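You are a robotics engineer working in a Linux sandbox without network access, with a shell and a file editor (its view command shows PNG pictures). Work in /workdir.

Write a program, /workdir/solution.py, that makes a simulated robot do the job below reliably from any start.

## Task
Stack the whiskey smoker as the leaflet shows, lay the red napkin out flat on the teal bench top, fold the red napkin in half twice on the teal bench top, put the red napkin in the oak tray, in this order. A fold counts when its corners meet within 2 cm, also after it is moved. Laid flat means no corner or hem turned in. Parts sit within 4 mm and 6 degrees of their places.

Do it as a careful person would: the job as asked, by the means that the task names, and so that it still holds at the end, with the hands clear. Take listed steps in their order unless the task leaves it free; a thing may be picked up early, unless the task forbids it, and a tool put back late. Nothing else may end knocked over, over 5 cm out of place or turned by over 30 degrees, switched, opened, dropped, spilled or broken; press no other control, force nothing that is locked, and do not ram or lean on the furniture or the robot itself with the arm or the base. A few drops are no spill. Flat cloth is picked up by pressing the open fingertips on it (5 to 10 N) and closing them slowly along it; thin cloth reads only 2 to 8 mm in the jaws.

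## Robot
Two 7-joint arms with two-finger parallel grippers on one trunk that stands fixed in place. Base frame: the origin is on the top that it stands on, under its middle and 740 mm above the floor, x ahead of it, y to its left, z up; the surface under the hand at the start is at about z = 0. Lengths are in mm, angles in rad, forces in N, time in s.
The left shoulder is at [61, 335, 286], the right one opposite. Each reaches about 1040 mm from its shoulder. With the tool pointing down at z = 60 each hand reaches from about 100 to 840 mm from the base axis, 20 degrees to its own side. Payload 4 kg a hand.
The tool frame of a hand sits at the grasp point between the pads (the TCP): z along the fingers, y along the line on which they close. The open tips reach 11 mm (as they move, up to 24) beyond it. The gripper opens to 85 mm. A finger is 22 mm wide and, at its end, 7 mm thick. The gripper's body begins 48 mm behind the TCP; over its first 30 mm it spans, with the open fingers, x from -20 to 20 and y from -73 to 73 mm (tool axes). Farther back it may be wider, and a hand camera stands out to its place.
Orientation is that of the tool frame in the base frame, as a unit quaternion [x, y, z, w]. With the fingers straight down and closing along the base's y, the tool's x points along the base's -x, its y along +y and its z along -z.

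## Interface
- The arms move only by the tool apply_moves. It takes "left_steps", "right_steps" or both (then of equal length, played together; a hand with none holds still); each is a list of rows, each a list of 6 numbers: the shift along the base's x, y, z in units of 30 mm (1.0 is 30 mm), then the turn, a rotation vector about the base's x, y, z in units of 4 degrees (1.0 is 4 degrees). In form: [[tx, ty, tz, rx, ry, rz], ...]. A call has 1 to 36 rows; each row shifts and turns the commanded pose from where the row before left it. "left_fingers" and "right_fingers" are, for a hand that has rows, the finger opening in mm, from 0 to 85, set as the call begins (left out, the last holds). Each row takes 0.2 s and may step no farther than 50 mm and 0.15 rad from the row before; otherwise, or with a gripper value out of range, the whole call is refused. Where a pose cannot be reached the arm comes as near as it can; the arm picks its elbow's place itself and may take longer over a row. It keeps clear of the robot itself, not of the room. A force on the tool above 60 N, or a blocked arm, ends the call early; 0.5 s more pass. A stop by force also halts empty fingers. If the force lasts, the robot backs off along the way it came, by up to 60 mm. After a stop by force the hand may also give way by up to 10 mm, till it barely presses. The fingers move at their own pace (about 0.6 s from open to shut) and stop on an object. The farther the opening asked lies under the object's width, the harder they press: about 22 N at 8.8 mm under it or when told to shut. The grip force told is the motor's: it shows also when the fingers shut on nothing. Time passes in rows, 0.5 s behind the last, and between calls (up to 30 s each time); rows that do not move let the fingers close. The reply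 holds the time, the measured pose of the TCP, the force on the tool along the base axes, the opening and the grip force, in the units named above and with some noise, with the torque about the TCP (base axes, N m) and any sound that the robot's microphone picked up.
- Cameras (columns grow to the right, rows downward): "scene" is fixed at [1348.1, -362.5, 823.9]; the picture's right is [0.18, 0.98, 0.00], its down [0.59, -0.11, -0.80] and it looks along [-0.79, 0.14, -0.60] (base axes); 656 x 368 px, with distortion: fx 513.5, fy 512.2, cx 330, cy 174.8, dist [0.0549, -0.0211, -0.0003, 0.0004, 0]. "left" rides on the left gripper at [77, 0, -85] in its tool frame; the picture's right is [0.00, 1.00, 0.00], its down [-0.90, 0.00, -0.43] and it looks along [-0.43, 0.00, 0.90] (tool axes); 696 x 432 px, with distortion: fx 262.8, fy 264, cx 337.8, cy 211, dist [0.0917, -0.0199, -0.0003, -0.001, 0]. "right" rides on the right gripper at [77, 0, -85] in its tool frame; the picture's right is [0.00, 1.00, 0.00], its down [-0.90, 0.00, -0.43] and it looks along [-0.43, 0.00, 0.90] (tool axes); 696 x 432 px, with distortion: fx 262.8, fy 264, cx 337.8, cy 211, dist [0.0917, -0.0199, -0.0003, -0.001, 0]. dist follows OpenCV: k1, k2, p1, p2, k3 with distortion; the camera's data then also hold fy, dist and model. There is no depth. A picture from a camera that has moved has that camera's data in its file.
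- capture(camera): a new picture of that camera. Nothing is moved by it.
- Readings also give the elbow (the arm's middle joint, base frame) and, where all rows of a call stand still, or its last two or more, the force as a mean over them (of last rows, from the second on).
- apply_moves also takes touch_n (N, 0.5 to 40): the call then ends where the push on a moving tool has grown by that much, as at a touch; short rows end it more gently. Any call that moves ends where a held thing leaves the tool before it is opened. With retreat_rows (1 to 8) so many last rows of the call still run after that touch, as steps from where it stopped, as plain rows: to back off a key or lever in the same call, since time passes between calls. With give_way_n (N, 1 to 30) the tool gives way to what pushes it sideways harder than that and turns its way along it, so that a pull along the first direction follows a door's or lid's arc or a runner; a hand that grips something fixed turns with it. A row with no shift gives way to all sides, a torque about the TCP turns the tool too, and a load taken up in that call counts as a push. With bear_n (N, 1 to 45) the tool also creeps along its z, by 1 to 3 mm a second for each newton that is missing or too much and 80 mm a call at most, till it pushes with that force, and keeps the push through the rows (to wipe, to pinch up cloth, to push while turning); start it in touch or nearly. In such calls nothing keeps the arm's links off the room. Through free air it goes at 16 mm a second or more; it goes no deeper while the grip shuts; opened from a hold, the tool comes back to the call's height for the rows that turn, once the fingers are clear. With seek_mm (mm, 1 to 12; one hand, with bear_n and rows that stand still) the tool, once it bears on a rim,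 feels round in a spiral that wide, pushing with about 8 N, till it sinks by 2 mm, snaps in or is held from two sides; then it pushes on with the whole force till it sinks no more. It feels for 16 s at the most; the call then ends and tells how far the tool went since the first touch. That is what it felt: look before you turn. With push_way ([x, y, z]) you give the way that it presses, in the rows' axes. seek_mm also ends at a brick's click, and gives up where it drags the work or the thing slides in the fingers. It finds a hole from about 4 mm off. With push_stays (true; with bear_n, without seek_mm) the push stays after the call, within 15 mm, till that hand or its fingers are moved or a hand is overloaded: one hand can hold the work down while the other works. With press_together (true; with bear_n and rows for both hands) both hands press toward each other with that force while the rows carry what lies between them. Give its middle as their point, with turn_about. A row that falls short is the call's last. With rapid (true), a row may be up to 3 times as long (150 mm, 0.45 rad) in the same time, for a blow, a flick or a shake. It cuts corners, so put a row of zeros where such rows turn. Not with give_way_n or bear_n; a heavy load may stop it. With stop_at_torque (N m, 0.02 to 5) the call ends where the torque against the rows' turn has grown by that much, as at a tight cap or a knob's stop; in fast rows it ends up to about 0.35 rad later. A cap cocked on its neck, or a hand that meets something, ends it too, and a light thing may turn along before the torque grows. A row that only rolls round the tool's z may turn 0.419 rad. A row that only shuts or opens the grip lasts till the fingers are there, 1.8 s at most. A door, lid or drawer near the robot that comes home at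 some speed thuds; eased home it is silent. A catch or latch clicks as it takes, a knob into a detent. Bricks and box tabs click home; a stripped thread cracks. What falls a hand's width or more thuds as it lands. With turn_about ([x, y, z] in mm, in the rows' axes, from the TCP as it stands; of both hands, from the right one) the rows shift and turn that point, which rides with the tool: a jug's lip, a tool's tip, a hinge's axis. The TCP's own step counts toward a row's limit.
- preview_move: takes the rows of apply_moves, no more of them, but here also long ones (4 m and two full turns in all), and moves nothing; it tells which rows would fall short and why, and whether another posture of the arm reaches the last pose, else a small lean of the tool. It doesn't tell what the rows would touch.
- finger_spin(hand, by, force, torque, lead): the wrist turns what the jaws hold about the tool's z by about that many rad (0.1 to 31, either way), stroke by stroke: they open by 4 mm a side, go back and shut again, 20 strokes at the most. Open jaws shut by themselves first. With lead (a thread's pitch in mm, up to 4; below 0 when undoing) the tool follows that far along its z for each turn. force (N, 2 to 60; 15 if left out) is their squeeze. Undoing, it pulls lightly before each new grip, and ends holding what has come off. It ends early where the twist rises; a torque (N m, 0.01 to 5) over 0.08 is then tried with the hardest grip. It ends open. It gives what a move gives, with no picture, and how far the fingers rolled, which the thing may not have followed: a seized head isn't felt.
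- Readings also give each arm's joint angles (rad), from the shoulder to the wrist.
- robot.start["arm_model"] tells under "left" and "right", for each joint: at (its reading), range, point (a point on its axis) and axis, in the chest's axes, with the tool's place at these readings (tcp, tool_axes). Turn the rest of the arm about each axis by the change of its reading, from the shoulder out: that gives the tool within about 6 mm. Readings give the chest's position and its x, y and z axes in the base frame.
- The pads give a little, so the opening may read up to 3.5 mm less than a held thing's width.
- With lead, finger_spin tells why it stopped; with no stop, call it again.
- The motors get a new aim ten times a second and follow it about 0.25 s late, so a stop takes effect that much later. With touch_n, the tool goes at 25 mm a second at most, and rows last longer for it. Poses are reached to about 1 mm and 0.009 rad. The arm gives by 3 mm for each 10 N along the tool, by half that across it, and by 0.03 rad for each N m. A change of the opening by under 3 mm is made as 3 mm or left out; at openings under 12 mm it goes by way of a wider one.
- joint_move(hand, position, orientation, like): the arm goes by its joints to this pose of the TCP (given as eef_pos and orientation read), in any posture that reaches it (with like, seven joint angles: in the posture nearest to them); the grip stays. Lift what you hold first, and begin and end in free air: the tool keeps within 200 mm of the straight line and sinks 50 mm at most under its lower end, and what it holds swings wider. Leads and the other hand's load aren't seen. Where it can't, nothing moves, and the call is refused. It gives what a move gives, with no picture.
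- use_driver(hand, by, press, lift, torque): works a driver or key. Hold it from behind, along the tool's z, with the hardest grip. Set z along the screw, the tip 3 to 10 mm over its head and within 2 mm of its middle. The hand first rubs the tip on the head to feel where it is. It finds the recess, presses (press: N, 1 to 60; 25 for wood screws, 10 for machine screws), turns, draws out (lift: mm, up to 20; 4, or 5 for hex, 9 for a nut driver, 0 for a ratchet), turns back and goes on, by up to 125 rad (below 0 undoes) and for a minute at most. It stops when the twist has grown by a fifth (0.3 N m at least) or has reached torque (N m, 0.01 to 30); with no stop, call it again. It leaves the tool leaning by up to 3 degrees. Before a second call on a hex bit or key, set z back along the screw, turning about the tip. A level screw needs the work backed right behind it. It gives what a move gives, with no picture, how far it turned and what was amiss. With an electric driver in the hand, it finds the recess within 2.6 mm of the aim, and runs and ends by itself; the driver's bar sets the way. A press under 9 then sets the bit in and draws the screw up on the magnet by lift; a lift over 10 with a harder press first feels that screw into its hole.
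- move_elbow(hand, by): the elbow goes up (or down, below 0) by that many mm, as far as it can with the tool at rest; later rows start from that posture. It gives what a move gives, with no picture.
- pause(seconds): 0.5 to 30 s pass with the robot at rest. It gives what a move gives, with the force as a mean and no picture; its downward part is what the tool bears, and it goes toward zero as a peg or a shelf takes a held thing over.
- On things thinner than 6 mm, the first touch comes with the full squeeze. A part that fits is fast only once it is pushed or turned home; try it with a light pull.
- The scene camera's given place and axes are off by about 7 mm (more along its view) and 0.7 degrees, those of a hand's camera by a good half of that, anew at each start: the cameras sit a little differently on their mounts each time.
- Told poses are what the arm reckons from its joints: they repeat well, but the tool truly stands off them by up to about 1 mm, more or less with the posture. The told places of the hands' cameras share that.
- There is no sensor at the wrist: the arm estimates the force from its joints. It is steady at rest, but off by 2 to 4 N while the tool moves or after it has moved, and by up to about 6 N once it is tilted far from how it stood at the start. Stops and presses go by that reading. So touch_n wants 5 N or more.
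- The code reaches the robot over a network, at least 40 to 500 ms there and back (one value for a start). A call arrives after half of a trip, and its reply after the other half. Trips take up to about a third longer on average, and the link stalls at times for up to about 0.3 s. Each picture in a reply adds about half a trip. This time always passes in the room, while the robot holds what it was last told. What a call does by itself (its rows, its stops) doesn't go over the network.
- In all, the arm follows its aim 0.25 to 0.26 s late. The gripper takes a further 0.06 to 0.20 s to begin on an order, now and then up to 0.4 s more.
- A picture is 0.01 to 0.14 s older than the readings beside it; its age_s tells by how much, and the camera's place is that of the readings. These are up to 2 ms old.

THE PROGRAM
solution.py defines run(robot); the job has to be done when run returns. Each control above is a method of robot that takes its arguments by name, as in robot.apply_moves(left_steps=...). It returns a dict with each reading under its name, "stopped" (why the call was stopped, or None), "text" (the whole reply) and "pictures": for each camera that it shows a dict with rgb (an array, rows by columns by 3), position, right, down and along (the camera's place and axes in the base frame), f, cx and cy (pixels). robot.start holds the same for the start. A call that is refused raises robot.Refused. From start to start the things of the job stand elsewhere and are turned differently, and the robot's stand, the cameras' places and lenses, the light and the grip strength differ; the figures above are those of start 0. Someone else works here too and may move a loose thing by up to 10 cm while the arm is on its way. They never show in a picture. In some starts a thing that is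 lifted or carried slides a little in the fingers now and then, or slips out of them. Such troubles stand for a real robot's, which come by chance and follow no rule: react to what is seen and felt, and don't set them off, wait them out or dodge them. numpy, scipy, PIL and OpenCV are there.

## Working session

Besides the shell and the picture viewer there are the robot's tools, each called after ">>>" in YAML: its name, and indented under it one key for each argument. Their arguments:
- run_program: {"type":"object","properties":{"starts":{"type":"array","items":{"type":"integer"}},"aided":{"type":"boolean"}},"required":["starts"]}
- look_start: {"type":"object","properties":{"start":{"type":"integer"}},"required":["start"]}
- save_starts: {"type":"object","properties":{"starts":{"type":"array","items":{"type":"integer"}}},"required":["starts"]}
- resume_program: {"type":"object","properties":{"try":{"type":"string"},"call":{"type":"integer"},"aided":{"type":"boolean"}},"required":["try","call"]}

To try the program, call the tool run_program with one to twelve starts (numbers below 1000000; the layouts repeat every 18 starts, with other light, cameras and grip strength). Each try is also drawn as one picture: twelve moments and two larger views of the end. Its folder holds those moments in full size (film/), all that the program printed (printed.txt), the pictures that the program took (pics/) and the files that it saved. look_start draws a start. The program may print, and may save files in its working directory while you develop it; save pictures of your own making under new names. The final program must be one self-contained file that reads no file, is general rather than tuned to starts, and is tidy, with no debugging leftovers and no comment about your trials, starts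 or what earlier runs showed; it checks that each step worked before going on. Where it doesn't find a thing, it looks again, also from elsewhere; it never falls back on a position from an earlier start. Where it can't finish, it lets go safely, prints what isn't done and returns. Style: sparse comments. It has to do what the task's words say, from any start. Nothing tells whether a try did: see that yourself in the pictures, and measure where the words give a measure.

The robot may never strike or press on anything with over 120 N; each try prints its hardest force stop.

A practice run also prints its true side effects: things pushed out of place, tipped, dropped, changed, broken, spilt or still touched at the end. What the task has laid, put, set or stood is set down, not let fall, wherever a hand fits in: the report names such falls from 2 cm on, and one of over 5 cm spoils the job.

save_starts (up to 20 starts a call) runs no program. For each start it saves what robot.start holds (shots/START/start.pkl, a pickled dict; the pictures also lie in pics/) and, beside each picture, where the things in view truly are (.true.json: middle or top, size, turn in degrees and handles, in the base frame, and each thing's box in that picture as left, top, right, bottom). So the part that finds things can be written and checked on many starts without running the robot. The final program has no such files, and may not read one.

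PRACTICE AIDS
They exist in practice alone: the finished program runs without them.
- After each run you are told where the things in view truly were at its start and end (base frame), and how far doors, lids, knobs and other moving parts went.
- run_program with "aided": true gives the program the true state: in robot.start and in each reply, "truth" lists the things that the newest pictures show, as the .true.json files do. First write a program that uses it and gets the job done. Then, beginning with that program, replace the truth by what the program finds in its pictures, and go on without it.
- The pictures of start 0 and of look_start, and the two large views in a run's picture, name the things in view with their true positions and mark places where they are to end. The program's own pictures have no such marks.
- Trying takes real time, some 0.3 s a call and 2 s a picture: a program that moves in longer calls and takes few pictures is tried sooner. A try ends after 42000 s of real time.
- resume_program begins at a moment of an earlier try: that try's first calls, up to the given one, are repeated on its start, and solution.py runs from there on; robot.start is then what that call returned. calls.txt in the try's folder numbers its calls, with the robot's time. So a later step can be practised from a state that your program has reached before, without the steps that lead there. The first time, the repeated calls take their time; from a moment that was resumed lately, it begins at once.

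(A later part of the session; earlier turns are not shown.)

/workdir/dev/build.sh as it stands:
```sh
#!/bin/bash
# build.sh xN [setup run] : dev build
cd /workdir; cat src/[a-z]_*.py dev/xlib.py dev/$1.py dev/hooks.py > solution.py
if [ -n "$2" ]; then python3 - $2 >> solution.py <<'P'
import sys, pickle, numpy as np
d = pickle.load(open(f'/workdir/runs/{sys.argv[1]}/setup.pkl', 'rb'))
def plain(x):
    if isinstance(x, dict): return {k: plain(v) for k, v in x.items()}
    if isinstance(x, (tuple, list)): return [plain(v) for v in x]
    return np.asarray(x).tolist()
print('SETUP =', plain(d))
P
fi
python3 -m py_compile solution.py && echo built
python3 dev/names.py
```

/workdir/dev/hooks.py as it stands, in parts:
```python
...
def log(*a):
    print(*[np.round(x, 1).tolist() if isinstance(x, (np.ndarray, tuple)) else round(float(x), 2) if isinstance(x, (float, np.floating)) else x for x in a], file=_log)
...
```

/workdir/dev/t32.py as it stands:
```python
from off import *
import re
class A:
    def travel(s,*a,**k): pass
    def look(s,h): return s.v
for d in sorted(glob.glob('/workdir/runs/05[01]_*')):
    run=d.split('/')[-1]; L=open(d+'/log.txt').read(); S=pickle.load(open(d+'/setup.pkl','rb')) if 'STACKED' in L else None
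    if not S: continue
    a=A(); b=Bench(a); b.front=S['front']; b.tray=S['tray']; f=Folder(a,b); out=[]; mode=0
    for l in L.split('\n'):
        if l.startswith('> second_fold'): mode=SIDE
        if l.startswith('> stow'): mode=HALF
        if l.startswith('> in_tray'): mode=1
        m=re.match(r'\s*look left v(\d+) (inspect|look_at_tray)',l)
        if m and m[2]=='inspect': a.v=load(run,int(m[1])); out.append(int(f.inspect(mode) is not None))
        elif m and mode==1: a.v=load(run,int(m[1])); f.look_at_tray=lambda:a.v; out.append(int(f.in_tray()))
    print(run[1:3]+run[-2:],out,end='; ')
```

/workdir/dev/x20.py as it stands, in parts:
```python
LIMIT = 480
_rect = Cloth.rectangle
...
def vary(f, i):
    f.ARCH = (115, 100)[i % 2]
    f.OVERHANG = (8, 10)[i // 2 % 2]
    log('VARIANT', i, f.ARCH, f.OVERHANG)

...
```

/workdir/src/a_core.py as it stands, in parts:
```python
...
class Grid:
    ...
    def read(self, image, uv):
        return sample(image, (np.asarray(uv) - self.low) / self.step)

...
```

```bash
cd /workdir && cat src/e_cloth.py src/f_napkin.py; cat dev/hooks.py dev/xlib.py
```

```text
# inward halves the corner; flaw is about 1 for a square, sharp corner between straight hems.
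Corner = namedtuple('Corner', 'index place inward flaw')


class Cloth:
    """The napkin's outline as one picture shows it."""

    def __init__(self, view, centre=(0, 0), span=300, z=1.0):
        self.view, self.grid = view, Grid(np.subtract(centre, span), np.add(centre, span), span / 300)
        grid = self.grid
        self.rgb, seen = view.colours(grid.uv, z)
        green, yellow = tints(self.rgb, seen)
        seen[[0, -1]] = seen[:, [0, -1]] = False
        red = redness(green, yellow) * seen
        core = largest(grid.grow(grid.grow(red > 0.3, 3), -5))
        self.mask = ndimage.binary_fill_holes(largest((red > 0.2) & grid.grow(core, 14)))
        self.area = self.mask.sum() * grid.step ** 2
        self.corners, self.whole = [], False
        if self.area < 600:
            return
        self.middle = grid.uv[self.mask].mean(0)
        points = ndimage.gaussian_filter1d(grid.place(outline(self.mask)[::-1]), 1.5, axis=0, mode='wrap')
        run = np.r_[0, np.cumsum(norm(np.diff(points, axis=0)))]
        self.points = np.stack([np.interp(np.arange(0, run[-1]), run, c) for c in points.T], -1)
        self.hidden = grid.read(grid.grow(~seen, 4), self.points) > 0
        self.whole = not self.hidden.any()
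        self.hemmed = self.find_hems(green)
        before, after = self.points - np.roll(self.points, 16, 0), np.roll(self.points, -16, 0) - self.points
        turn = np.degrees(np.arctan2(cross(before, after), (before * after).sum(1)))
        peaks = (turn > 30) & (turn == ndimage.maximum_filter1d(turn, 31, mode='wrap'))
        self.corners = [self.corner(i) for i in np.nonzero(peaks)[0] if not self.part(self.hidden, i - 15, i + 15).any()]

    @staticmethod
    def part(values, first, last):
        return np.take(values, np.arange(first, last), 0, mode='wrap')

    def find_hems(self, green):
        """Which points of the outline lie on a hem, not on a fold: the first stripe runs one check inside a hem."""
        along = unit(np.roll(self.points, -8, 0) - np.roll(self.points, 8, 0))
        depths = np.arange(14, 49)
        across = self.grid.read(green, self.points[:, None] + depths[:, None] * (along @ [[0, 1], [-1, 0]])[:, None])
        across = ndimage.uniform_filter1d(across, 15, axis=0, mode='wrap')
        return (np.abs(depths[across.argmax(1)] - CHECK) < 4.5) & (across.max(1) > np.median(across, 1) + 0.04)

    def hems(self, index, near, far):
        """Fits a line to the outline on either side: where they meet, their directions, and how rough they are."""
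        tip, lines, rough = self.points[index], [], 0
        for first, last in ((-far, -near), (near, far)):
            points = self.part(self.points, index + first, index + last)
            middle = points.mean(0)
            along = np.linalg.svd(points - middle)[2][0]
            lines.append((middle, along * np.sign(along @ (middle - tip))))
            rough += np.std(cross(points - middle, along))
        (a, p), (b, q) = lines
        return (a + p * cross(b - a, q) / cross(p, q) if abs(p @ q) < 0.94 else tip), p, q, rough

    def corner(self, index):
        tip = self.points[index]
        meet, p, q, rough = self.hems(index, 8, 55)
        angle = np.degrees(np.arccos(np.clip(p @ q, -1, 1)))
        flaw = rough / 1.5 + abs(angle - 90) / 10 + max(norm(meet - tip) - 2, 0) / 3
        if flaw < 2.5:
            return Corner(index, meet + unit(p + q) * max(norm(meet - tip) - 2, 0), unit(p + q), flaw)
        return Corner(index, tip, unit(self.part(self.points, index - 30, index + 31).mean(0) - tip), flaw)

    def bow(self, a, b):
        """How far the outline from corner a to corner b strays from a straight line."""
        points = self.part(self.points, a.index, a.index + (b.index - a.index) % len(self.points))
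        trim = min(20, len(points) // 3)
        return np.abs(cross(points[trim:len(points) - trim] - a.place, unit(b.place - a.place))).max()

    def rectangle(self, long, short, slack):
        """If the outline is a rectangle of that size, its corners, each with the mm that its tip lacks as flaw."""
        if not self.whole:
            return None
        corners = []
        for index in np.sort(cdist(cv2.boxPoints(cv2.minAreaRect(np.float32(self.points))), self.points).argmin(1)):
            meet, p, q, _ = self.hems(index, 22, 85)
            corners.append(Corner(index, meet, unit(p + q), norm(self.points - meet).min()))
        sides = list(zip(corners, corners[1:] + corners[:1]))
        lengths = np.sort([norm(a.place - b.place) for a, b in sides])
        if np.abs(lengths - [short, short, long, long]).max() < slack and max(self.bow(a, b) for a, b in sides) < slack:
            return corners
        return None

    def doubt(self, corner):
        """From 0 for what is surely one of the napkin's own corners to 8."""
        sides = [self.part(self.hemmed, corner.index + first, corner.index + first + 60) for first in (-72, 12)]
        return 0.6 * min(corner.flaw, 5) + 5 * (1 - np.mean(sides))

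    def pair_doubt(self, a, b):
        """Low where the outline from corner a to corner b is one whole hem."""
        length, run = norm(a.place - b.place), (b.index - a.index) % len(self.points)
        whole = self.part(self.hemmed, a.index, a.index + run).mean() * (run < 1.15 * SIDE) * (length > SIDE - 35)
        return self.doubt(a) + self.doubt(b) - 4 * whole + max(SIDE - 15 - length, 0) / 50


TIPS = tip_reach(0)
BITE, BITE_DEPTH = 45, 30


def let_go(arms):
    """Lowers a hand that still holds something till it touches, opens it and lifts it clear."""
    for hand in HANDS:
        if arms.width(hand) > 0.6 and arms.state[hand + '_gripper_force'] > 5:
            arms.glide({hand: [arms.pose(hand)._replace(z=TIPS + 5)]}, 10, touch_n=8)
            arms.rest([hand], 2, min(arms.width(hand) + 25, 85))
        arms.glide({hand: [arms.raised(hand, 220)]}, 30)


class Napkin:
    """Finding, pinching and letting go of the napkin."""
    PARKED = {'left': Pose(265, 70, 300, 90), 'right': Pose(-230, -60, 330, 135)}

    def __init__(self, arms, bench):
        self.arms, self.bench = arms, bench

    def holds(self, hand):
        return 0.6 < self.arms.width(hand) < 14

    def overview(self):
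        """Looks at the whole napkin from above, with both hands empty."""
        arms, centre = self.arms, np.zeros(2)
        for attempt in range(5):
            pose = Pose(np.clip(centre[0], -250, 90), np.clip(centre[1], -150, 130) - 60, 430 + 15 * attempt, 180, 10)
            arms.travel(200, dict(left=85, right=85), left=self.PARKED['left'], right=pose)
            for hand in HANDS if attempt == 0 else ():
                arms.straighten(hand)
            cloth = Cloth(arms.look('right'), centre)
            if cloth.whole:
                break
            centre = cloth.middle if cloth.area > 600 else 200 * way(90 + 120 * attempt)
        if cloth.area < 5000:
            raise Failed('the napkin was not found')
        return cloth

    def usable(self, corner):
        """Whether both fingers find the bench top, or both the tray's floor, at a corner."""
        bench, fingers = self.bench, corner.place + np.outer((-16, 8, 34), corner.inward)
        return bench.is_tray(fingers, -34).all() or (not bench.is_tray(fingers, 20).any() and fingers[:, 1].max() < bench.front)

    def grip_at(self, corner, heading):
        place = corner.place + corner.inward * (BITE_DEPTH - BITE / 2)
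        return Pose(*place, (TRAY_FLOOR + 3) * self.bench.is_tray(place) + tip_reach(BITE) + 4, heading)

    def headings(self, corners, line):
        """For each hand the heading that shuts along its corner's diagonal and leaves room for both, and its cost."""
        arms, options = self.arms, []
        for hand, corner in corners.items():
            options.append([])
            for i, heading in enumerate(heading_of(corner.inward) + np.array([90, 270, 65, 115, 245, 295])):
                if arms.can_head(hand, corner.place, heading, 20):
                    pose = arms.unwound(hand, self.grip_at(corner, heading))
                    twist = abs(pose.heading - line)
                    options[-1].append((pose, 1.5 * (i > 1) + max(twist - 70, 0) / 8 + twist / 500
                                        + max(6 - self.bench.room(pose, BITE), 0)))

        def cost(choice):
            poses = dict(zip(corners, (pose for pose, _ in choice)))
            apart = cdist(*(self.bench.hand_points(poses.get(hand, self.PARKED[hand]), BITE) for hand in HANDS)).min()
            return sum(own for _, own in choice) + 0.5 * max(45 - apart, 0)

        best = min(product(*options), key=cost)
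        return {hand: pose.heading for hand, (pose, _) in zip(corners, best)}, cost(best)

    def press(self, hand, pose):
        self.arms.move(**{hand: [pose._replace(z=pose.z + 25), pose]}, speed=30)
        self.arms.rest([hand], 2, bear_n=8)

    def shut(self, follows):
        """Shuts pressed fingers along the cloth, while each hand shifts as given and rises as its tips come forward."""
        arms, rise = self.arms, TIPS - tip_reach(BITE)
        arms.play({hand: [arms.row(*follow / 2, rise / 2)] * 2 + [arms.row(0, 0, 1)] for hand, follow in follows.items()},
                  {hand: 4 for hand in follows})
        arms.play({hand: [arms.row(0, 0, 1), arms.row(0, 0, 0)] for hand in follows}, {hand: 0 for hand in follows})
        return all(map(self.holds, follows))

    def pinch(self, hand, corner, heading):
        """From just above a corner, looks at it once more and pinches it."""
        arms = self.arms
        for attempt in range(3):
            cloth = Cloth(arms.look(hand), corner.place, 120)
            near = [c for c in cloth.corners if norm(c.place - corner.place) < 35 and c.inward @ corner.inward > 0.5]
            if near:
                found = min(near, key=lambda c: norm(c.place - corner.place) + 3 * min(c.flaw, 5))
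                if found.flaw > 2.5 > corner.flaw:
                    found = found._replace(inward=corner.inward)
                heading -= np.clip(np.degrees(np.arcsin(cross(corner.inward, found.inward))), -15, 15)
                corner = found
            elif cloth.grid.read(cloth.mask, corner.place + 18 * corner.inward) < 0.5:
                return False
            if not self.usable(corner._replace(place=corner.place + 4 * corner.inward)):
                return False
            pose = self.grip_at(corner._replace(place=corner.place + 2 * attempt ** 2 * corner.inward), heading)
            self.press(hand, pose)
            # The hand follows the outer finger, so that the inner one stays put and the napkin does not slide.
            across = way(heading + 90)
            if self.shut({hand: across * np.sign(across @ corner.inward) * BITE / 2}):
                return True
            arms.move(**{hand: [arms.raised(hand, 50), pose._replace(z=95)]})
            arms.rest([hand], 1, BITE)
        return False

    def take(self, corners, headings):
        """Pinches these corners, one hand after the other."""
        self.arms.travel(190, {hand: BITE for hand in corners},
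                         **{hand: self.grip_at(c, headings[hand])._replace(z=95) for hand, c in corners.items()})
        return all(self.pinch(hand, corner, headings[hand]) for hand, corner in corners.items())

    def release(self, hands):
        arms = self.arms
        arms.rest(hands, 1, 32)
        arms.move(**{hand: arms.raised(hand, 110) for hand in hands}, speed=30)

    def iron(self, strokes, stations, floor):
        """Shut fingers pass through stations of (distance along the stroke, height of their tips over the floor)."""
        arms = self.arms
        arms.glide({hand: [Pose(*(start[:2] + outward * along), floor + height + TIPS, *start[3:]) for along, height in stations]
                    for hand, (start, outward) in strokes.items()}, 14, {hand: 0 for hand in strokes})
        arms.move(**{hand: arms.raised(hand, 110) for hand in strokes})

    def release_tips(self, outwards, floor=0):
        """Lets go of pinched tips with the inner finger pinning the cloth, and presses out their humps."""
        arms = self.arms
        starts = {hand: arms.pose(hand) for hand in outwards}
        arms.glide({hand: [start._replace(z=floor + TIPS + z) for z in (2, -1.5)] for hand, start in starts.items()}, 14)
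        arms.play({hand: [arms.row(*outward * 8, -0.2)] * 2 for hand, outward in outwards.items()}, {hand: 32 for hand in outwards})
        arms.glide({hand: [arms.raised(hand, floor + 62)] for hand in outwards})
        self.iron({hand: (starts[hand], outwards[hand]) for hand in outwards},
                  [(-12, 37), (-12, 36), (-12, 15), (9, 15), (9, -2), (9, -2.5), (9, 9)], floor)

    def lay_down(self):
        """Lowers whatever the hands still hold onto the bench."""
        arms = self.arms
        held = [hand for hand in HANDS if self.holds(hand)]
        if len(held) == 2 and norm(np.subtract(*(arms.pose(hand)[:2] for hand in held))) < 240:
            self.release([held.pop(0)])
        if held:
            paths = {}
            for hand in held:
                pose = arms.pose(hand)
                u = -MIRROR[hand] * (120 if len(held) == 2 else 60)
                if pose.z > 60:
                    paths[hand] = [pose._replace(z=max(pose.z, 150)), Pose(u, 20, max(pose.z, 150), 90), Pose(u, -100, 45, 90)]
            if paths:
                arms.move(**{hand: paths.get(hand, arms.pose(hand) if hand in held else self.PARKED[hand]) for hand in HANDS})
            self.release(held)

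    def recover(self):
        for hand in HANDS:
            self.arms.glide({hand: [self.arms.raised(hand, 120)]}, 20)
            self.arms.raise_elbow(hand)
        try:
            self.lay_down()
        except Blocked:
            let_go(self.arms)


class Spreader(Napkin):
    def best_pair(self, cloth, idle):
        """The two corners most likely to be neighbours, with their headings. After passes in vain, others get a turn."""
        corners = [c for c in cloth.corners if self.usable(c)]
        pairs = [(cloth.pair_doubt(a, b) + 0.8 * max(idle - 1, 0) * np.random.normal(), a, b)
                 for a, b in permutations(corners, 2) if 195 < norm(a.place - b.place) < SIDE + 30]
        best, best_cost = None, 26
        for doubt, a, b in sorted(pairs, key=lambda pair: pair[0])[:16]:
            right, left = sorted((a, b), key=lambda c: c.place @ (1, 0.6))
            pair, line = {'left': left, 'right': right}, heading_of(left.place - right.place)
            if all(230 < norm(c.place - self.arms.shoulder(hand)) < 760 for hand, c in pair.items()):
                headings, cost = self.headings(pair, line)
                cost += doubt + abs(line - 90) / 60 - (a.place + b.place)[1] / 600
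                # A side hem that is turned in falls open only once the napkin hangs from another side.
                cost += 10 * (idle % 2 == 1 and cloth.area > 0.75 * SIDE ** 2 and abs(line - 90) < 35)
                if cost < best_cost:
                    best, best_cost = (pair, headings), cost
        return best

    def trail(self, cloth, folded):
        """Picks the napkin up at one place and draws it out across the bench. Of a folded one it takes the top layer."""
        arms, bench, grid = self.arms, self.bench, cloth.grid
        hand = 'left' if cloth.middle[0] > -60 else 'right'
        reach = norm(grid.uv - arms.shoulder(hand))
        free = (bench.is_top(grid.uv, 20) | bench.is_tray(grid.uv, -60)) & ~(bench.is_tray(grid.uv, 45) & bench.is_top(grid.uv))
        depth = ndimage.distance_transform_edt(cloth.mask) * grid.step * (free & (reach > 240) & (reach < 740))
        if depth.max() < 10:
            raise Failed('no part of the napkin is within reach')
        inside = grid.uv[depth > min(30, 0.8 * depth.max())]
        if folded:
            holds = [c._replace(place=inside[norm(inside - c.place).argmin()], flaw=6 - c.place @ (0.02, 0.03))
                     for c in cloth.corners]
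        else:
            holds = [c._replace(flaw=min(c.flaw, 6)) for c in cloth.corners if 240 < norm(c.place - arms.shoulder(hand)) < 740]
        holds = [c for c in holds if self.usable(c)]
        holds += [Corner(0, inside[np.random.randint(len(inside))], way(180), 6 + 4 * folded) for _ in range(3)]
        hold = min(holds, key=lambda c: self.headings({hand: c}, 135)[1] + c.flaw + 4 * np.random.random())
        other = HANDS[hand == 'left']
        arms.travel(200, **{other: self.PARKED[other]})
        if self.take({hand: hold}, self.headings({hand: hold}, 135)[0]):
            up = arms.pose(hand)._replace(u=cloth.middle[0], v=cloth.middle[1], z=330)
            arms.move(**{hand: [up, Pose(-80, 90, 430, 135), Pose(-80, 90, 340, 135), Pose(100, -110, 45, 135)]}, speed=30)

    def hang(self):
        """Lifts the held corners and swings them abreast, keeping their distance."""
        arms = self.arms
        starts = {hand: arms.pose(hand) for hand in HANDS}
        left, right = (np.array(starts[hand][:2]) for hand in HANDS)
        half, paths = norm(left - right) / 2, {hand: [] for hand in HANDS}
        if half < 71:
            return False
        for hand, k in product(HANDS, np.linspace(0, 1, 5)):
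            end = arms.unwound(hand, Pose(-MIRROR[hand] * half, 60, 390, 90))
            middle = (1 - k) * (left + right) / 2 + k * np.array([0, 60])
            place = middle - MIRROR[hand] * half * way((1 - k) * heading_of(left - right) + k * 90)
            paths[hand].append(Pose(*place, 100 + 290 * k, (1 - k) * starts[hand].heading + k * end.heading))
        return arms.move(**paths)

    def spread(self, full_span):
        """Pulls the held napkin taut and draws it up over the bench's front edge."""
        arms, bench = self.arms, self.bench
        if not self.hang():
            return
        if not full_span:
            arms.glide({hand: [Pose(-MIRROR[hand] * (HALF + 8), 60, 390, 90)] for hand in HANDS}, 5, touch_n=6)
        half = (arms.pose('left').u - arms.pose('right').u) / 2 + (2 if full_span else -4)
        end = max(-158, np.interp(-half + np.arange(-55, 16, 10), *bench.back).max() + 30)
        paths = {}
        for hand in HANDS:
            u, sign = -MIRROR[hand] * half - 15, MIRROR[hand]
            turn = next((t for t in (45, 60, 75) if bench.room(Pose(u - 13 * sign, end - 13, TIPS, 90 + sign * t), 0) > 3), 90)
            paths[hand] = [Pose(u, bench.front + 50, 390, 90), Pose(u, bench.front + 50, 150, 90), Pose(u, bench.front - 20, 70, 90),
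                           Pose(u, end + 20, 55, 90 + sign * turn), Pose(u, end, 34, 90 + sign * turn)]
        if all(map(self.holds, HANDS)) and arms.move(speed=40, **paths) and abs(half - 146) < 12:
            self.release_tips({hand: unit(np.array([-MIRROR[hand], -1.0])) for hand in HANDS})

    def smooth(self, corner):
        """Strokes a tip that stands up outward and presses it down."""
        arms, hand = self.arms, 'left' if corner.place[0] > 0 else 'right'
        other = HANDS[hand == 'left']
        starts = [Pose(*corner.place, TIPS, heading_of(corner.inward) + turn) for turn in (90, 270, 135, 225, 45, 315, 180)]
        start = max((pose for pose in starts if arms.can_head(hand, corner.place, pose.heading)),
                    key=lambda pose: min(self.bench.room(pose._replace(v=pose.v + 5), 0), 6))
        if self.bench.room(start._replace(v=start.v + 5), 0) > 2:
            arms.travel(190, {hand: 0}, **{hand: start._replace(z=95), other: self.PARKED[other]})
            self.iron({hand: (start, -corner.inward)}, [(-corner.flaw - 24, 30), (-corner.flaw - 24, 5), (-7, 5), (-7, -2),
                                                        (-7, -2.5), (-7, 9)], 0)

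    def well_placed(self, corners):
        """Whether the flat napkin lies squarely enough on the bench top, with room for the hands at its sides."""
        places = np.array([c.place for c in corners])
        skew = (heading_of(places[1] - places[0]) + 45) % 90 - 45
        side = places[np.argsort(places[:, 0])[:2]].mean(0)
        return abs(skew) < 25 and self.bench.is_top(places, 2).all() and self.bench.room(Pose(*side + (13, 0), TIPS, 90), BITE) > 3

    def lay_flat(self, folded=False):
        """Returns the corners of the flat napkin."""
        best, idle, smoothed, taken = 0, 0, False, True
        for _ in range(24):
            cloth = self.overview()
            corners = cloth.rectangle(SIDE, SIDE, 13)
            if corners and self.well_placed(corners):
                blunt = [c for c in corners if c.flaw > 10.5]
                if not blunt:
                    return corners
                if not smoothed and max(c.flaw for c in blunt) < 19:
                    for corner in blunt:
                        self.smooth(corner)
                    smoothed = True
                    continue
            idle = 0 if taken and cloth.area > min(1.05 * best, 0.95 * SIDE ** 2) else idle + 1
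            best, smoothed = max(best, cloth.area), False
            folded = folded and cloth.area < 0.62 * SIDE ** 2 or any(cloth.rectangle(n, HALF, 20) for n in (SIDE, HALF))
            choice = self.best_pair(cloth, idle) if idle < 5 and not folded else None
            if choice is None:
                self.trail(cloth, folded)
                best, taken, folded = 0, True, False
            elif taken := self.take(*choice):
                self.spread(abs(norm(choice[0]['left'].place - choice[0]['right'].place) - SIDE) < 10)
            self.lay_down()
        raise Failed('the napkin could not be laid flat')


import pickle, time, traceback, sys, os
_log = open('log.txt', 'w', buffering=1)
def log(*a):
    print(*[np.round(x, 1).tolist() if isinstance(x, (np.ndarray, tuple)) else round(float(x), 2) if isinstance(x, (float, np.floating)) else x for x in a], file=_log)
_A = []
_count = [0]
class Counting:
    def __init__(s, r): s._r = r; s.start = r.start; s.Refused = r.Refused; s.truth = r.start.get('truth', [])
    def __getattr__(s, n):
        f = getattr(s._r, n)
        def g(**k):
            _count[0] += 1
            out = f(**k)
            if out.get('pictures'): s.truth = out.get('truth', [])
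            if n != 'capture':
                a = _A[0] if _A else None
                if a is not None and n != 'preview_move':
                    keep = a.state; a.state = out
                    hs = [h for h in HANDS if h + '_steps' in k or k.get('hand') == h]
                    log(' #%d t%.0f' % (_count[0], out['time']), ' '.join('%s(%.1f %.1f %.1f h%.0f p%.0f r%.0f s%.0f) w%.1f g%.0f Fz%.0f' % (h[0], *a.pose(h), out[h + '_width'], out[h + '_gripper_force'], out[h + '_ft_force'][2]) for h in hs), {x: k[x] for x in k if x in ('touch_n', 'bear_n', 'seek_mm')} or '', (out['stopped'] or '')[8:70])
                    if n == 'move_elbow' or 'blocked' in (out['stopped'] or ''): log('   J', [np.round(out[h + '_joint angles'], 1).tolist() for h in (hs if n == 'move_elbow' else HANDS)], 'was', np.round(keep[hs[0] + '_joint angles'], 1).tolist())
                    if 'seek_mm' in k: log(out['text'][:400])
                    a.state = keep
            return out
        return g
_init = Arms.__init__
def _i(s, r): _init(s, r); _A.append(s)
Arms.__init__ = _i
_look = Arms.look
_n = [0]
def _l(s, hand):
    v = _look(s, hand); _n[0] += 1; v.index = _n[0]
    d = dict(v.picture); d['rgb'] = cv2.imencode('.png', d['rgb'])[1]
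    pickle.dump(dict(picture=d, tcp=v.tcp, quat=v.rotation.as_quat(), width=s.width(hand), frame=(s.frame.origin[:2], s.frame.yaw), mount=s.mount[hand], truth=s.robot.truth, hand=hand), open('v%03d.pkl' % _n[0], 'wb'))
    log('  look', hand, 'v%03d' % _n[0], sys._getframe(1).f_code.co_name)
    return v
Arms.look = _l
def nap():
    a = _A[0]
    for t in a.robot.truth:
        if t['name'] == 'red napkin':
            c = a.frame.from_base(t['own_corners'])
            log('  NAP', np.round(c).astype(int).tolist(), 'open', t.get('lies_open'), 'top', t.get('top_z'))
            return c
_ci = Cloth.__init__
def _c(s, view, *a, **k):
    _ci(s, view, *a, **k)
    log('  cloth v%03d area %.2f whole %d' % (getattr(view, 'index', 0), s.area / SIDE ** 2, s.whole), ' '.join('(%.0f %.0f f%.1f)' % (*c.place, c.flaw) for c in s.corners)); nap()
Cloth.__init__ = _c
def trace(cls, *names):
    for name in names:
        def make(f, name):
            def g(s, *a, **k):
                log('>', name, *[x.name if isinstance(x, Part) else x for x in a if not isinstance(x, (View, list, dict, Cloth, Corner, tuple))])
                r = f(s, *a, **k)
                if r is not None: log('<', name, r if isinstance(r, (np.ndarray, bool, str, float, int)) else '')
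                return r
            return g
        setattr(cls, name, make(getattr(cls, name), name))
trace(Stacker, 'add', 'pick', 'search', 'search_stack', 'measure_top', 'set_down', 'make_room')
trace(Napkin, 'overview', 'pinch', 'release')
trace(Spreader, 'trail', 'take', 'spread', 'recover', 'lay_down', 'lay_flat', 'smooth')
trace(Folder, "first_fold", "grip_hems", "drop_hems", "second_fold", "stow", "in_tray")
_fm = fit_mount
def fit_mount(*a, **k):
    r = _fm(*a, **k); log('mount', r[0], 'err', r[2]); return r
_run = run
def run(robot):
    try:
        _run(Counting(robot))
    except Exception:
        log(traceback.format_exc()); print(traceback.format_exc()[-150:])
def save_setup(arms, bench):
    pickle.dump(dict(mount=arms.mount, frame=(arms.frame.origin[:2], arms.frame.yaw), places={p.name: v for p, v in bench.places.items()}, front=bench.front, tray=bench.tray, back=bench.back, stacked=len(bench.stacked)), open('setup.pkl', 'wb'))
def restore(robot):
    arms = Arms.__new__(Arms); _A.append(arms); S = SETUP
    arms.robot, arms.state, arms.frame = robot, robot.start, Frame(*S['frame'])
    arms.mount = {h: np.array(m) for h, m in S['mount'].items()}
    arms.shoulders = {'left': np.array([61, 335, 286.]), 'right': np.array([61, -335, 286.])}
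    bench = Bench(arms); bench.places = {p: np.array(S['places'][p.name]) for p in PARTS}
    bench.front, bench.tray, bench.back = S['front'], np.array(S['tray']), np.array(S['back'])
    bench.stacked = list(PARTS[:S.get('stacked', 1)])
    save_setup(arms, bench)
    return arms, bench
def truth_corners(arms, hand='right'):
    v = arms.look(hand)
    for t in arms.robot.truth:
        if t['name'] == 'red napkin': return arms.frame.from_base(t['own_corners']), t

def tips(arms, tag, hand='right'):
    v = arms.look(hand)
    for t in arms.robot.truth:
        if t['name'] == 'red napkin':
            c = arms.frame.from_base(t['own_corners']); log('RES', tag, np.round(c).astype(int).tolist(), 'top', t['top_z'], 'v', v.index); return c
def VARIANT(robot): return int(np.argmin(norm(np.array([[540.6, 54.3, 281.9], [458.6, 35.5, 257.2], [543.3, 8.2, 316.5], [542.3, -33.0, 322.0], [543.3, -7.1, 283.6], [459.1, 22.6, 245.7], [375.1, -5.1, 343.2], [542.1, 33.5, 314.0], [543.6, -6.2, 318.6], [538.4, 72.8, 309.6], [536.9, 85.5, 297.4], [538.6, 73.5, 331.0], [540.3, 52.3, 312.1], [457.8, 39.8, 248.7], [542.2, -40.6, 293.7], [539.9, 62.4, 287.0], [375.6, -17.0, 341.4], [458.9, 31.0, 255.9]]) - robot.start['left_eef_pos'])))
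```

```bash
cd /workdir/dev && sed -i "s/if 'STACKED' in L else None/if 'STACKED' in L and os.path.exists(d+'\/setup.pkl') else None/; s/^import re/import re, os/" t32.py && cat off.py | head -30 && python3 t32.py; cd /workdir && python3 - <<'P'
s=open('dev/x20.py').read()
s=s.replace("LIMIT = 480","LIMIT = 1100")
s=s.replace("""    f.ARCH = (115, 100)[i % 2]
    f.OVERHANG = (8, 10)[i // 2 % 2]
    log('VARIANT', i, f.ARCH, f.OVERHANG)""","    pass")
open('dev/x20.py','w').write(s)
P
dev/build.sh x20
```

```text
import sys, pickle, glob, time
sys.path.insert(0, '/workdir/dev')
for f in sorted(glob.glob('/workdir/src/[a-z]_*.py')): exec(open(f).read())
from m import montage
OLD = Frame((318, -177), 45)
def old_view(path, frame=OLD, mount=np.zeros(6)):
    d = pickle.load(open(path, 'rb')); h = list(d['pictures'])[0]
    return HandView(d['pictures'][h], frame, d[h + '_eef_pos'], Rotation.from_quat(d[h + '_orientation']), d[h + '_width'], mount) if h != 'scene' else View(d['pictures'][h], frame)
def rdir(run): return (glob.glob(f'/workdir/runs/{run}') or glob.glob(f'/workdir/runs/{run}_*'))[0]
def load(run, n):
    d = pickle.load(open(f'{rdir(run)}/v{n:03d}.pkl', 'rb')); p = d['picture']; p['rgb'] = cv2.imdecode(p['rgb'], 1)
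    v = HandView(p, Frame(*d['frame']), d['tcp'], Rotation.from_quat(d['quat']), d['width'], d['mount']) if d['hand'] != 'scene' else View(p, Frame(*d['frame'])); v.truth = {t['name']: t for t in d['truth']}; v.hand = d['hand']
    return v
def bgr(rgb): return np.uint8(np.clip(rgb[..., ::-1] - 6, 0, 255)).copy()
class _A: frame = Frame()
def fake_bench():
    b = Bench(_A); b.tray = np.array([[198, -148], [443, 97]]); b.front = 192; return b
NEW = Frame(OLD.to_base([15, 157, 0])[:2], 45)
def draw(cl, marks=True):
    im = bgr(cl.rgb); g = cl.grid; P = lambda p: tuple(np.int32((np.asarray(p) - g.low) / g.step).tolist())
    if cl.area >= 600 and marks:
        for p, h in zip(cl.points[::3], cl.hemmed[::3]): cv2.circle(im, P(p), 2 * int(h), (255, 255, 255), -1 if h else 1)
        for c in cl.corners:
            cv2.line(im, P(c.place), P(c.place + 20 * c.inward), (0, 255, 0) if c.flaw < 2.5 else (0, 255, 255), 2)
            cv2.putText(im, '%.1f' % c.flaw, P(c.place - 14 * c.inward), 0, 0.7, (0, 0, 0), 2)
    t = getattr(cl.view, 'truth', {}).get('red napkin')
    if t:
        for p in cl.view.frame.from_base(t['own_corners']): cv2.circle(im, P(p[:2]), 5, (255, 0, 0), 2)
    return im
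5066 [1, 1, 0]; 5067 [1, 1, 1]; 5068 [1, 1, 1]; 5069 [1, 1, 1]; 5070 [1, 1, 1]; 5072 [1, 1, 1]; 5073 []; 5074 [1, 0, 0]; 5075 [1, 0, 0]; 5076 [1, 0, 0]; 5077 [1, 1, 1]; 5174 [1, 1, 1]; 5175 [1, 1, 1]; 5176 [1, 1, 1]; 5178 [1, 1, 1]; 5179 [1, 1, 1]; 5180 [1, 1, 1]; 5181 [1, 1, 1]; 5182 []; 5183 [1, 1, 1]; 5184 []; 5185 [1, 1, 1]; 5186 [0, 1, 0]; built
undefined: ['SETUP'] unused: ['os', 'restore', 'time', 'tips', 'truth_corners']
unknown attrs: [] unused defs: ['cost', 'make', 'misses', 'pusher', 'restore', 'tips', 'truth_corners', 'view']
```

>>> run_program:
  starts: [87,88,89,90,91,92,93,94,95,96,97,98]
  aided: true

```text
start 87: the program ran to its end; ended at 388 s after 204 calls; force stops 0; side effects: none; picture: runs/052_start87/film.png
truly, at the start (base frame, mm): slate coaster middle [668.0, -196.0, 9.0], turned 152.0 degrees; tasting glass middle [774.0, -303.0, 33.0], turned 160.0 degrees; smoker chimney middle [633.0, -416.0, 18.0], turned 112.0 degrees; chip basket middle [593.0, -317.0, 12.0], turned 100.0 degrees; smoker lid middle [483.0, -258.0, 16.0], turned 136.0 degrees; red napkin middle [398.0, -69.0, 21.0], its own corners [[453.0, -134.0, 1.0], [340.0, -124.0, 1.0], [337.0, 47.0, 1.0], [497.0, -27.0, 1.0]], 31% lying open; teal bench top top [318.0, -177.0, 0.0], turned 135.0 degrees; tray top [173.0, 152.0, 6.0], turned 135.0 degrees; leaflet middle [425.0, -526.0, 133.0], turned 154.0 degrees; oak tray middle [173.0, 152.0, 13.0], turned 135.0 degrees
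truly, at the end (base frame, mm): slate coaster middle [704.0, -231.0, 9.0], turned 149.0 degrees; tasting glass middle [703.0, -231.0, 44.0], turned 167.0 degrees; smoker chimney middle [704.0, -232.0, 87.0], turned 130.0 degrees; smoker lid middle [703.0, -232.0, 121.0], turned 135.0 degrees; red napkin middle [162.0, 142.0, 9.0], its own corners [[53.0, 135.0, 15.0], [48.0, 139.0, 7.0], [54.0, 135.0, 9.0], [56.0, 145.0, 15.0]], 25% lying open; teal bench top top [318.0, -177.0, 0.0], turned 135.0 degrees; tray top [173.0, 152.0, 6.0], turned 135.0 degrees; oak tray middle [173.0, 152.0, 13.0], turned 135.0 degrees; leaflet middle [425.0, -526.0, 133.0], turned 154.0 degrees
1 13

start 88: the program ran to its end; ended at 183 s after 118 calls; force stops 0; side effects: sm lid is still touched; picture: runs/052_start88/film.png
truly, at the start (base frame, mm): slate coaster middle [662.0, -182.0, 9.0], turned 110.0 degrees; tasting glass middle [762.0, -348.0, 33.0], turned 119.0 degrees; smoker chimney middle [638.0, -471.0, 18.0], turned 158.0 degrees; chip basket middle [429.0, -332.0, 12.0], turned 121.0 degrees; smoker lid middle [466.0, -236.0, 16.0], turned 144.0 degrees; red napkin middle [398.0, -69.0, 21.0], its own corners [[453.0, -134.0, 1.0], [340.0, -124.0, 1.0], [337.0, 47.0, 1.0], [497.0, -27.0, 1.0]], 31% lying open; teal bench top top [318.0, -177.0, 0.0], turned 135.0 degrees; leaflet middle [401.0, -543.0, 133.0], turned 144.0 degrees
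truly, at the end (base frame, mm): slate coaster middle [711.0, -223.0, 9.0], turned 108.0 degrees; tasting glass middle [710.0, -222.0, 44.0], turned 132.0 degrees; smoker chimney middle [711.0, -222.0, 87.0], turned -179.0 degrees; chip basket middle [710.0, -222.0, 103.0], turned 131.0 degrees; smoker lid middle [593.0, -258.0, 21.0], turned -43.0 degrees; red napkin middle [398.0, -69.0, 21.0], its own corners [[453.0, -134.0, 1.0], [340.0, -124.0, 1.0], [337.0, 47.0, 1.0], [497.0, -27.0, 1.0]], 31% lying open; teal bench top top [318.0, -177.0, 0.0], turned 135.0 degrees; tray top [173.0, 152.0, 6.0], turned 135.0 degrees; leaflet middle [401.0, -543.0, 133.0], turned 144.0 degrees; oak tray middle [173.0, 152.0, 13.0], turned 135.0 degrees
"solution.py", line 781, in pick
    raise Failed(f'the {part.name} could not be picked up')
<run_path>.Failed: the smoker lid could not be picked up

start 89: the program ran to its end; ended at 403 s after 211 calls; force stops 0; side effects: none; picture: runs/052_start89/film.png
truly, at the start (base frame, mm): slate coaster middle [623.0, -128.0, 9.0], turned 158.0 degrees; tasting glass middle [736.0, -229.0, 33.0], turned 124.0 degrees; smoker chimney middle [683.0, -404.0, 18.0], turned 156.0 degrees; chip basket middle [641.0, -323.0, 12.0], turned 97.0 degrees; smoker lid middle [551.0, -269.0, 16.0], turned 104.0 degrees; red napkin middle [398.0, -69.0, 21.0], its own corners [[453.0, -134.0, 1.0], [340.0, -124.0, 1.0], [337.0, 47.0, 1.0], [497.0, -27.0, 1.0]], 31% lying open; teal bench top top [318.0, -177.0, 0.0], turned 135.0 degrees; tray top [173.0, 152.0, 6.0], turned 135.0 degrees; leaflet middle [413.0, -463.0, 133.0], turned 128.0 degrees; oak tray middle [173.0, 152.0, 13.0], turned 135.0 degrees
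truly, at the end (base frame, mm): slate coaster middle [714.0, -221.0, 9.0], turned 156.0 degrees; tasting glass middle [714.0, -220.0, 44.0], turned 92.0 degrees; smoker chimney middle [714.0, -219.0, 87.0], turned 173.0 degrees; smoker lid middle [714.0, -219.0, 121.0], turned 107.0 degrees; red napkin middle [166.0, 140.0, 9.0], its own corners [[56.0, 137.0, 15.0], [54.0, 132.0, 7.0], [53.0, 128.0, 9.0], [59.0, 136.0, 13.0]], 26% lying open; teal bench top top [318.0, -177.0, 0.0], turned 135.0 degrees; tray top [173.0, 152.0, 6.0], turned 135.0 degrees; oak tray middle [173.0, 152.0, 13.0], turned 135.0 degrees; leaflet middle [413.0, -463.0, 133.0], turned 128.0 degrees
1 11

start 90: the program ran to its end; ended at 469 s after 267 calls; force stops 0; side effects: none; picture: runs/052_start90/film.png
truly, at the start (base frame, mm): slate coaster middle [655.0, -147.0, 9.0], turned 132.0 degrees; tasting glass middle [657.0, -324.0, 33.0], turned 142.0 degrees; smoker chimney middle [587.0, -459.0, 18.0], turned 145.0 degrees; chip basket middle [500.0, -401.0, 12.0], turned 111.0 degrees; smoker lid middle [518.0, -288.0, 16.0], turned 101.0 degrees; red napkin middle [398.0, -69.0, 21.0], its own corners [[453.0, -134.0, 1.0], [340.0, -124.0, 1.0], [337.0, 47.0, 1.0], [497.0, -27.0, 1.0]], 31% lying open; teal bench top top [318.0, -177.0, 0.0], turned 135.0 degrees; tray top [173.0, 152.0, 6.0], turned 135.0 degrees; leaflet middle [433.0, -564.0, 133.0], turned 133.0 degrees; oak tray middle [173.0, 152.0, 13.0], turned 135.0 degrees
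truly, at the end (base frame, mm): slate coaster middle [721.0, -216.0, 9.0], turned 134.0 degrees; tasting glass middle [720.0, -216.0, 44.0], turned 162.0 degrees; smoker chimney middle [721.0, -216.0, 87.0], turned -179.0 degrees; smoker lid middle [722.0, -217.0, 121.0], turned 105.0 degrees; red napkin middle [162.0, 145.0, 8.0], its own corners [[55.0, 140.0, 13.0], [55.0, 140.0, 12.0], [52.0, 138.0, 9.0], [48.0, 144.0, 7.0]], 26% lying open; teal bench top top [318.0, -177.0, 0.0], turned 135.0 degrees; tray top [173.0, 152.0, 6.0], turned 135.0 degrees; oak tray middle [173.0, 152.0, 13.0], turned 135.0 degrees; leaflet middle [433.0, -564.0, 133.0], turned 133.0 degrees
1 10

start 91: the program ran to its end; ended at 360 s after 201 calls; force stops 0; side effects: none; picture: runs/052_start91/film.png
truly, at the start (base frame, mm): slate coaster middle [656.0, -227.0, 9.0], turned 155.0 degrees; tasting glass middle [729.0, -394.0, 33.0], turned 121.0 degrees; smoker chimney middle [650.0, -440.0, 18.0], turned 133.0 degrees; chip basket middle [570.0, -326.0, 12.0], turned 152.0 degrees; smoker lid middle [516.0, -246.0, 16.0], turned 134.0 degrees; red napkin middle [398.0, -69.0, 21.0], its own corners [[453.0, -134.0, 1.0], [340.0, -124.0, 1.0], [337.0, 47.0, 1.0], [497.0, -27.0, 1.0]], 31% lying open; teal bench top top [318.0, -177.0, 0.0], turned 135.0 degrees; tray top [173.0, 152.0, 6.0], turned 135.0 degrees; leaflet middle [406.0, -484.0, 133.0], turned 150.0 degrees
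truly, at the end (base frame, mm): slate coaster middle [680.0, -254.0, 9.0], turned 154.0 degrees; tasting glass middle [680.0, -253.0, 44.0], turned 136.0 degrees; smoker chimney middle [680.0, -254.0, 87.0], turned 149.0 degrees; smoker lid middle [679.0, -253.0, 121.0], turned 131.0 degrees; red napkin middle [160.0, 151.0, 9.0], its own corners [[50.0, 142.0, 15.0], [46.0, 151.0, 7.0], [49.0, 152.0, 9.0], [52.0, 150.0, 18.0]], 25% lying open; teal bench top top [318.0, -177.0, 0.0], turned 135.0 degrees; tray top [173.0, 152.0, 6.0], turned 135.0 degrees; oak tray middle [173.0, 152.0, 13.0], turned 135.0 degrees; leaflet middle [406.0, -484.0, 133.0], turned 150.0 degrees
1 13

start 92: the program ran to its end; ended at 389 s after 200 calls; force stops 0; side effects: none; picture: runs/052_start92/film.png
truly, at the start (base frame, mm): slate coaster middle [586.0, -248.0, 9.0], turned 144.0 degrees; tasting glass middle [740.0, -219.0, 33.0], turned 102.0 degrees; smoker chimney middle [705.0, -340.0, 18.0], turned 163.0 degrees; chip basket middle [564.0, -416.0, 12.0], turned 151.0 degrees; smoker lid middle [467.0, -295.0, 16.0], turned 140.0 degrees; red napkin middle [398.0, -69.0, 21.0], its own corners [[453.0, -134.0, 1.0], [340.0, -124.0, 1.0], [337.0, 47.0, 1.0], [497.0, -27.0, 1.0]], 31% lying open; teal bench top top [318.0, -177.0, 0.0], turned 135.0 degrees; tray top [173.0, 152.0, 6.0], turned 135.0 degrees; leaflet middle [442.0, -504.0, 133.0], turned 134.0 degrees
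truly, at the end (base frame, mm): slate coaster middle [600.0, -329.0, 9.0], turned 143.0 degrees; tasting glass middle [600.0, -328.0, 44.0], turned 101.0 degrees; smoker chimney middle [601.0, -329.0, 87.0], turned 165.0 degrees; smoker lid middle [600.0, -330.0, 121.0], turned 120.0 degrees; red napkin middle [160.0, 144.0, 9.0], its own corners [[49.0, 141.0, 14.0], [47.0, 138.0, 7.0], [48.0, 138.0, 9.0], [50.0, 139.0, 13.0]], 25% lying open; teal bench top top [318.0, -177.0, 0.0], turned 135.0 degrees; tray top [173.0, 152.0, 6.0], turned 135.0 degrees; oak tray middle [173.0, 152.0, 13.0], turned 135.0 degrees; leaflet middle [442.0, -504.0, 133.0], turned 134.0 degrees
1 8

start 93: the program ran to its end; ended at 516 s after 295 calls; force stops 0; side effects: none; picture: runs/052_start93/film.png
truly, at the start (base frame, mm): slate coaster middle [594.0, -215.0, 9.0], turned 125.0 degrees; tasting glass middle [728.0, -304.0, 33.0], turned 160.0 degrees; smoker chimney middle [594.0, -460.0, 18.0], turned 141.0 degrees; chip basket middle [562.0, -324.0, 12.0], turned 134.0 degrees; smoker lid middle [469.0, -297.0, 16.0], turned 124.0 degrees; red napkin middle [398.0, -69.0, 21.0], its own corners [[453.0, -134.0, 1.0], [340.0, -124.0, 1.0], [337.0, 47.0, 1.0], [497.0, -27.0, 1.0]], 31% lying open; teal bench top top [318.0, -177.0, 0.0], turned 135.0 degrees; leaflet middle [454.0, -549.0, 133.0], turned 138.0 degrees
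truly, at the end (base frame, mm): slate coaster middle [670.0, -269.0, 9.0], turned 124.0 degrees; tasting glass middle [669.0, -268.0, 44.0], turned 163.0 degrees; smoker chimney middle [670.0, -269.0, 87.0], turned 161.0 degrees; smoker lid middle [670.0, -270.0, 121.0], turned 125.0 degrees; red napkin middle [157.0, 148.0, 9.0], its own corners [[46.0, 143.0, 7.0], [50.0, 153.0, 16.0], [53.0, 152.0, 9.0], [48.0, 146.0, 9.0]], 25% lying open; teal bench top top [318.0, -177.0, 0.0], turned 135.0 degrees; tray top [173.0, 152.0, 6.0], turned 135.0 degrees; oak tray middle [173.0, 152.0, 13.0], turned 135.0 degrees; leaflet middle [454.0, -549.0, 133.0], turned 138.0 degrees
1 14

start 94: the program ran to its end; ended at 157 s after 107 calls; force stops 0; side effects: none; picture: runs/052_start94/film.png
truly, at the start (base frame, mm): slate coaster middle [608.0, -103.0, 9.0], turned 152.0 degrees; tasting glass middle [677.0, -320.0, 33.0], turned 103.0 degrees; smoker chimney middle [632.0, -406.0, 18.0], turned 133.0 degrees; chip basket middle [544.0, -330.0, 12.0], turned 156.0 degrees; smoker lid middle [520.0, -261.0, 16.0], turned 128.0 degrees; red napkin middle [398.0, -69.0, 21.0], its own corners [[453.0, -134.0, 1.0], [340.0, -124.0, 1.0], [337.0, 47.0, 1.0], [497.0, -27.0, 1.0]], 31% lying open; teal bench top top [318.0, -177.0, 0.0], turned 135.0 degrees; leaflet middle [463.0, -500.0, 133.0], turned 138.0 degrees
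truly, at the end (base frame, mm): 
ution.py", line 781, in pick
    raise Failed(f'the {part.name} could not be picked up')
<run_path>.Failed: the smoker chimney could not be picked up

start 95: the program ran to its end; ended at 429 s after 200 calls; force stops 0; side effects: none; picture: runs/052_start95/film.png
truly, at the start (base frame, mm): slate coaster middle [605.0, -286.0, 9.0], turned 135.0 degrees; tasting glass middle [713.0, -185.0, 33.0], turned 155.0 degrees; smoker chimney middle [722.0, -340.0, 18.0], turned 115.0 degrees; chip basket middle [506.0, -394.0, 12.0], turned 141.0 degrees; smoker lid middle [399.0, -268.0, 16.0], turned 101.0 degrees; red napkin middle [398.0, -69.0, 21.0], its own corners [[453.0, -134.0, 1.0], [340.0, -124.0, 1.0], [337.0, 47.0, 1.0], [497.0, -27.0, 1.0]], 31% lying open; teal bench top top [318.0, -177.0, 0.0], turned 135.0 degrees; tray top [173.0, 152.0, 6.0], turned 135.0 degrees; leaflet middle [446.0, -565.0, 133.0], turned 136.0 degrees
truly, at the end (base frame, mm): slate coaster middle [600.0, -329.0, 9.0], turned 136.0 degrees; tasting glass middle [600.0, -329.0, 44.0], turned 152.0 degrees; smoker chimney middle [599.0, -329.0, 87.0], turned 124.0 degrees; smoker lid middle [598.0, -330.0, 121.0], turned 95.0 degrees; red napkin middle [165.0, 143.0, 9.0], its own corners [[55.0, 134.0, 14.0], [52.0, 141.0, 7.0], [51.0, 137.0, 8.0], [59.0, 140.0, 14.0]], 26% lying open; teal bench top top [318.0, -177.0, 0.0], turned 135.0 degrees; tray top [173.0, 152.0, 6.0], turned 135.0 degrees; oak tray middle [173.0, 152.0, 13.0], turned 135.0 degrees; leaflet middle [446.0, -565.0, 133.0], turned 136.0 degrees
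1 10

start 96: the program ran to its end; ended at 352 s after 202 calls; force stops 0; side effects: none; picture: runs/052_start96/film.png
truly, at the start (base frame, mm): slate coaster middle [628.0, -165.0, 9.0], turned 156.0 degrees; tasting glass middle [683.0, -300.0, 33.0], turned 114.0 degrees; smoker chimney middle [544.0, -460.0, 18.0], turned 120.0 degrees; chip basket middle [558.0, -264.0, 12.0], turned 144.0 degrees; smoker lid middle [464.0, -252.0, 16.0], turned 141.0 degrees; red napkin middle [398.0, -69.0, 21.0], its own corners [[453.0, -134.0, 1.0], [340.0, -124.0, 1.0], [337.0, 47.0, 1.0], [497.0, -27.0, 1.0]], 31% lying open; teal bench top top [318.0, -177.0, 0.0], turned 135.0 degrees; tray top [173.0, 152.0, 6.0], turned 135.0 degrees; leaflet middle [375.0, -519.0, 133.0], turned 133.0 degrees
truly, at the end (base frame, mm): slate coaster middle [700.0, -238.0, 9.0], turned 157.0 degrees; tasting glass middle [699.0, -238.0, 44.0], turned 126.0 degrees; smoker chimney middle [700.0, -237.0, 87.0], turned 144.0 degrees; smoker lid middle [699.0, -237.0, 121.0], turned 138.0 degrees; red napkin middle [162.0, 152.0, 9.0], its own corners [[51.0, 146.0, 11.0], [49.0, 155.0, 7.0], [49.0, 153.0, 9.0], [54.0, 156.0, 14.0]], 25% lying open; teal bench top top [318.0, -177.0, 0.0], turned 135.0 degrees; tray top [173.0, 152.0, 6.0], turned 135.0 degrees; oak tray middle [173.0, 152.0, 13.0], turned 135.0 degrees; leaflet middle [375.0, -519.0, 133.0], turned 133.0 degrees
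1 11

start 97: the program ran to its end; ended at 640 s after 383 calls; force stops 0; side effects: none; picture: runs/052_start97/film.png
truly, at the start (base frame, mm): slate coaster middle [639.0, -242.0, 9.0], turned 113.0 degrees; tasting glass middle [731.0, -381.0, 33.0], turned 100.0 degrees; smoker chimney middle [627.0, -449.0, 18.0], turned 112.0 degrees; chip basket middle [468.0, -405.0, 12.0], turned 164.0 degrees; smoker lid middle [520.0, -307.0, 16.0], turned 143.0 degrees; red napkin middle [398.0, -69.0, 21.0], its own corners [[453.0, -134.0, 1.0], [340.0, -124.0, 1.0], [337.0, 47.0, 1.0], [497.0, -27.0, 1.0]], 31% lying open; teal bench top top [318.0, -177.0, 0.0], turned 135.0 degrees; tray top [173.0, 152.0, 6.0], turned 135.0 degrees; leaflet middle [423.0, -569.0, 133.0], turned 132.0 degrees; oak tray middle [173.0, 152.0, 13.0], turned 135.0 degrees
truly, at the end (base frame, mm): slate coaster middle [667.0, -265.0, 9.0], turned 115.0 degrees; tasting glass middle [666.0, -265.0, 44.0], turned 45.0 degrees; smoker chimney middle [667.0, -265.0, 87.0], turned 130.0 degrees; smoker lid middle [667.0, -266.0, 121.0], turned 162.0 degrees; red napkin middle [167.0, 143.0, 12.0], its own corners [[56.0, 139.0, 9.0], [58.0, 141.0, 10.0], [58.0, 140.0, 11.0], [57.0, 144.0, 8.0]], 25% lying open; teal bench top top [318.0, -177.0, 0.0], turned 135.0 degrees; tray top [173.0, 152.0, 6.0], turned 135.0 degrees; oak tray middle [173.0, 152.0, 13.0], turned 135.0 degrees; leaflet middle [423.0, -569.0, 133.0], turned 132.0 degrees
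0 1 5

start 98: the program ran to its end; ended at 817 s after 436 calls; force stops 0; side effects: none; picture: runs/052_start98/film.png
truly, at the start (base frame, mm): slate coaster middle [615.0, -169.0, 9.0], turned 105.0 degrees; tasting glass middle [660.0, -326.0, 33.0], turned 145.0 degrees; smoker chimney middle [619.0, -434.0, 18.0], turned 102.0 degrees; chip basket middle [572.0, -353.0, 12.0], turned 145.0 degrees; smoker lid middle [507.0, -329.0, 16.0], turned 115.0 degrees; red napkin middle [398.0, -69.0, 21.0], its own corners [[453.0, -134.0, 1.0], [340.0, -124.0, 1.0], [337.0, 47.0, 1.0], [497.0, -27.0, 1.0]], 31% lying open; teal bench top top [318.0, -177.0, 0.0], turned 135.0 degrees; tray top [173.0, 152.0, 6.0], turned 135.0 degrees; leaflet middle [452.0, -515.0, 133.0], turned 131.0 degrees
truly, at the end (base frame, mm): slate coaster middle [693.0, -244.0, 9.0], turned 101.0 degrees; tasting glass middle [692.0, -243.0, 44.0], turned 158.0 degrees; smoker chimney middle [693.0, -243.0, 87.0], turned 121.0 degrees; smoker lid middle [694.0, -243.0, 121.0], turned 122.0 degrees; red napkin middle [159.0, 153.0, 9.0], its own corners [[49.0, 136.0, 8.0], [53.0, 139.0, 9.0], [50.0, 138.0, 12.0], [47.0, 137.0, 7.0]], 26% lying open; teal bench top top [318.0, -177.0, 0.0], turned 135.0 degrees; tray top [173.0, 152.0, 6.0], turned 135.0 degrees; oak tray middle [173.0, 152.0, 13.0], turned 135.0 degrees; leaflet middle [452.0, -515.0, 133.0], turned 131.0 degrees
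0 1 7
```

```bash
cd /workdir && grep -n -A60 '> add smoker lid' runs/052_start88/log.txt | cut -c1-150 | head -90; echo ======; grep -A70 '> add smoker chimney' runs/052_start94/log.txt | cut -c1-150
```

```text
======
```

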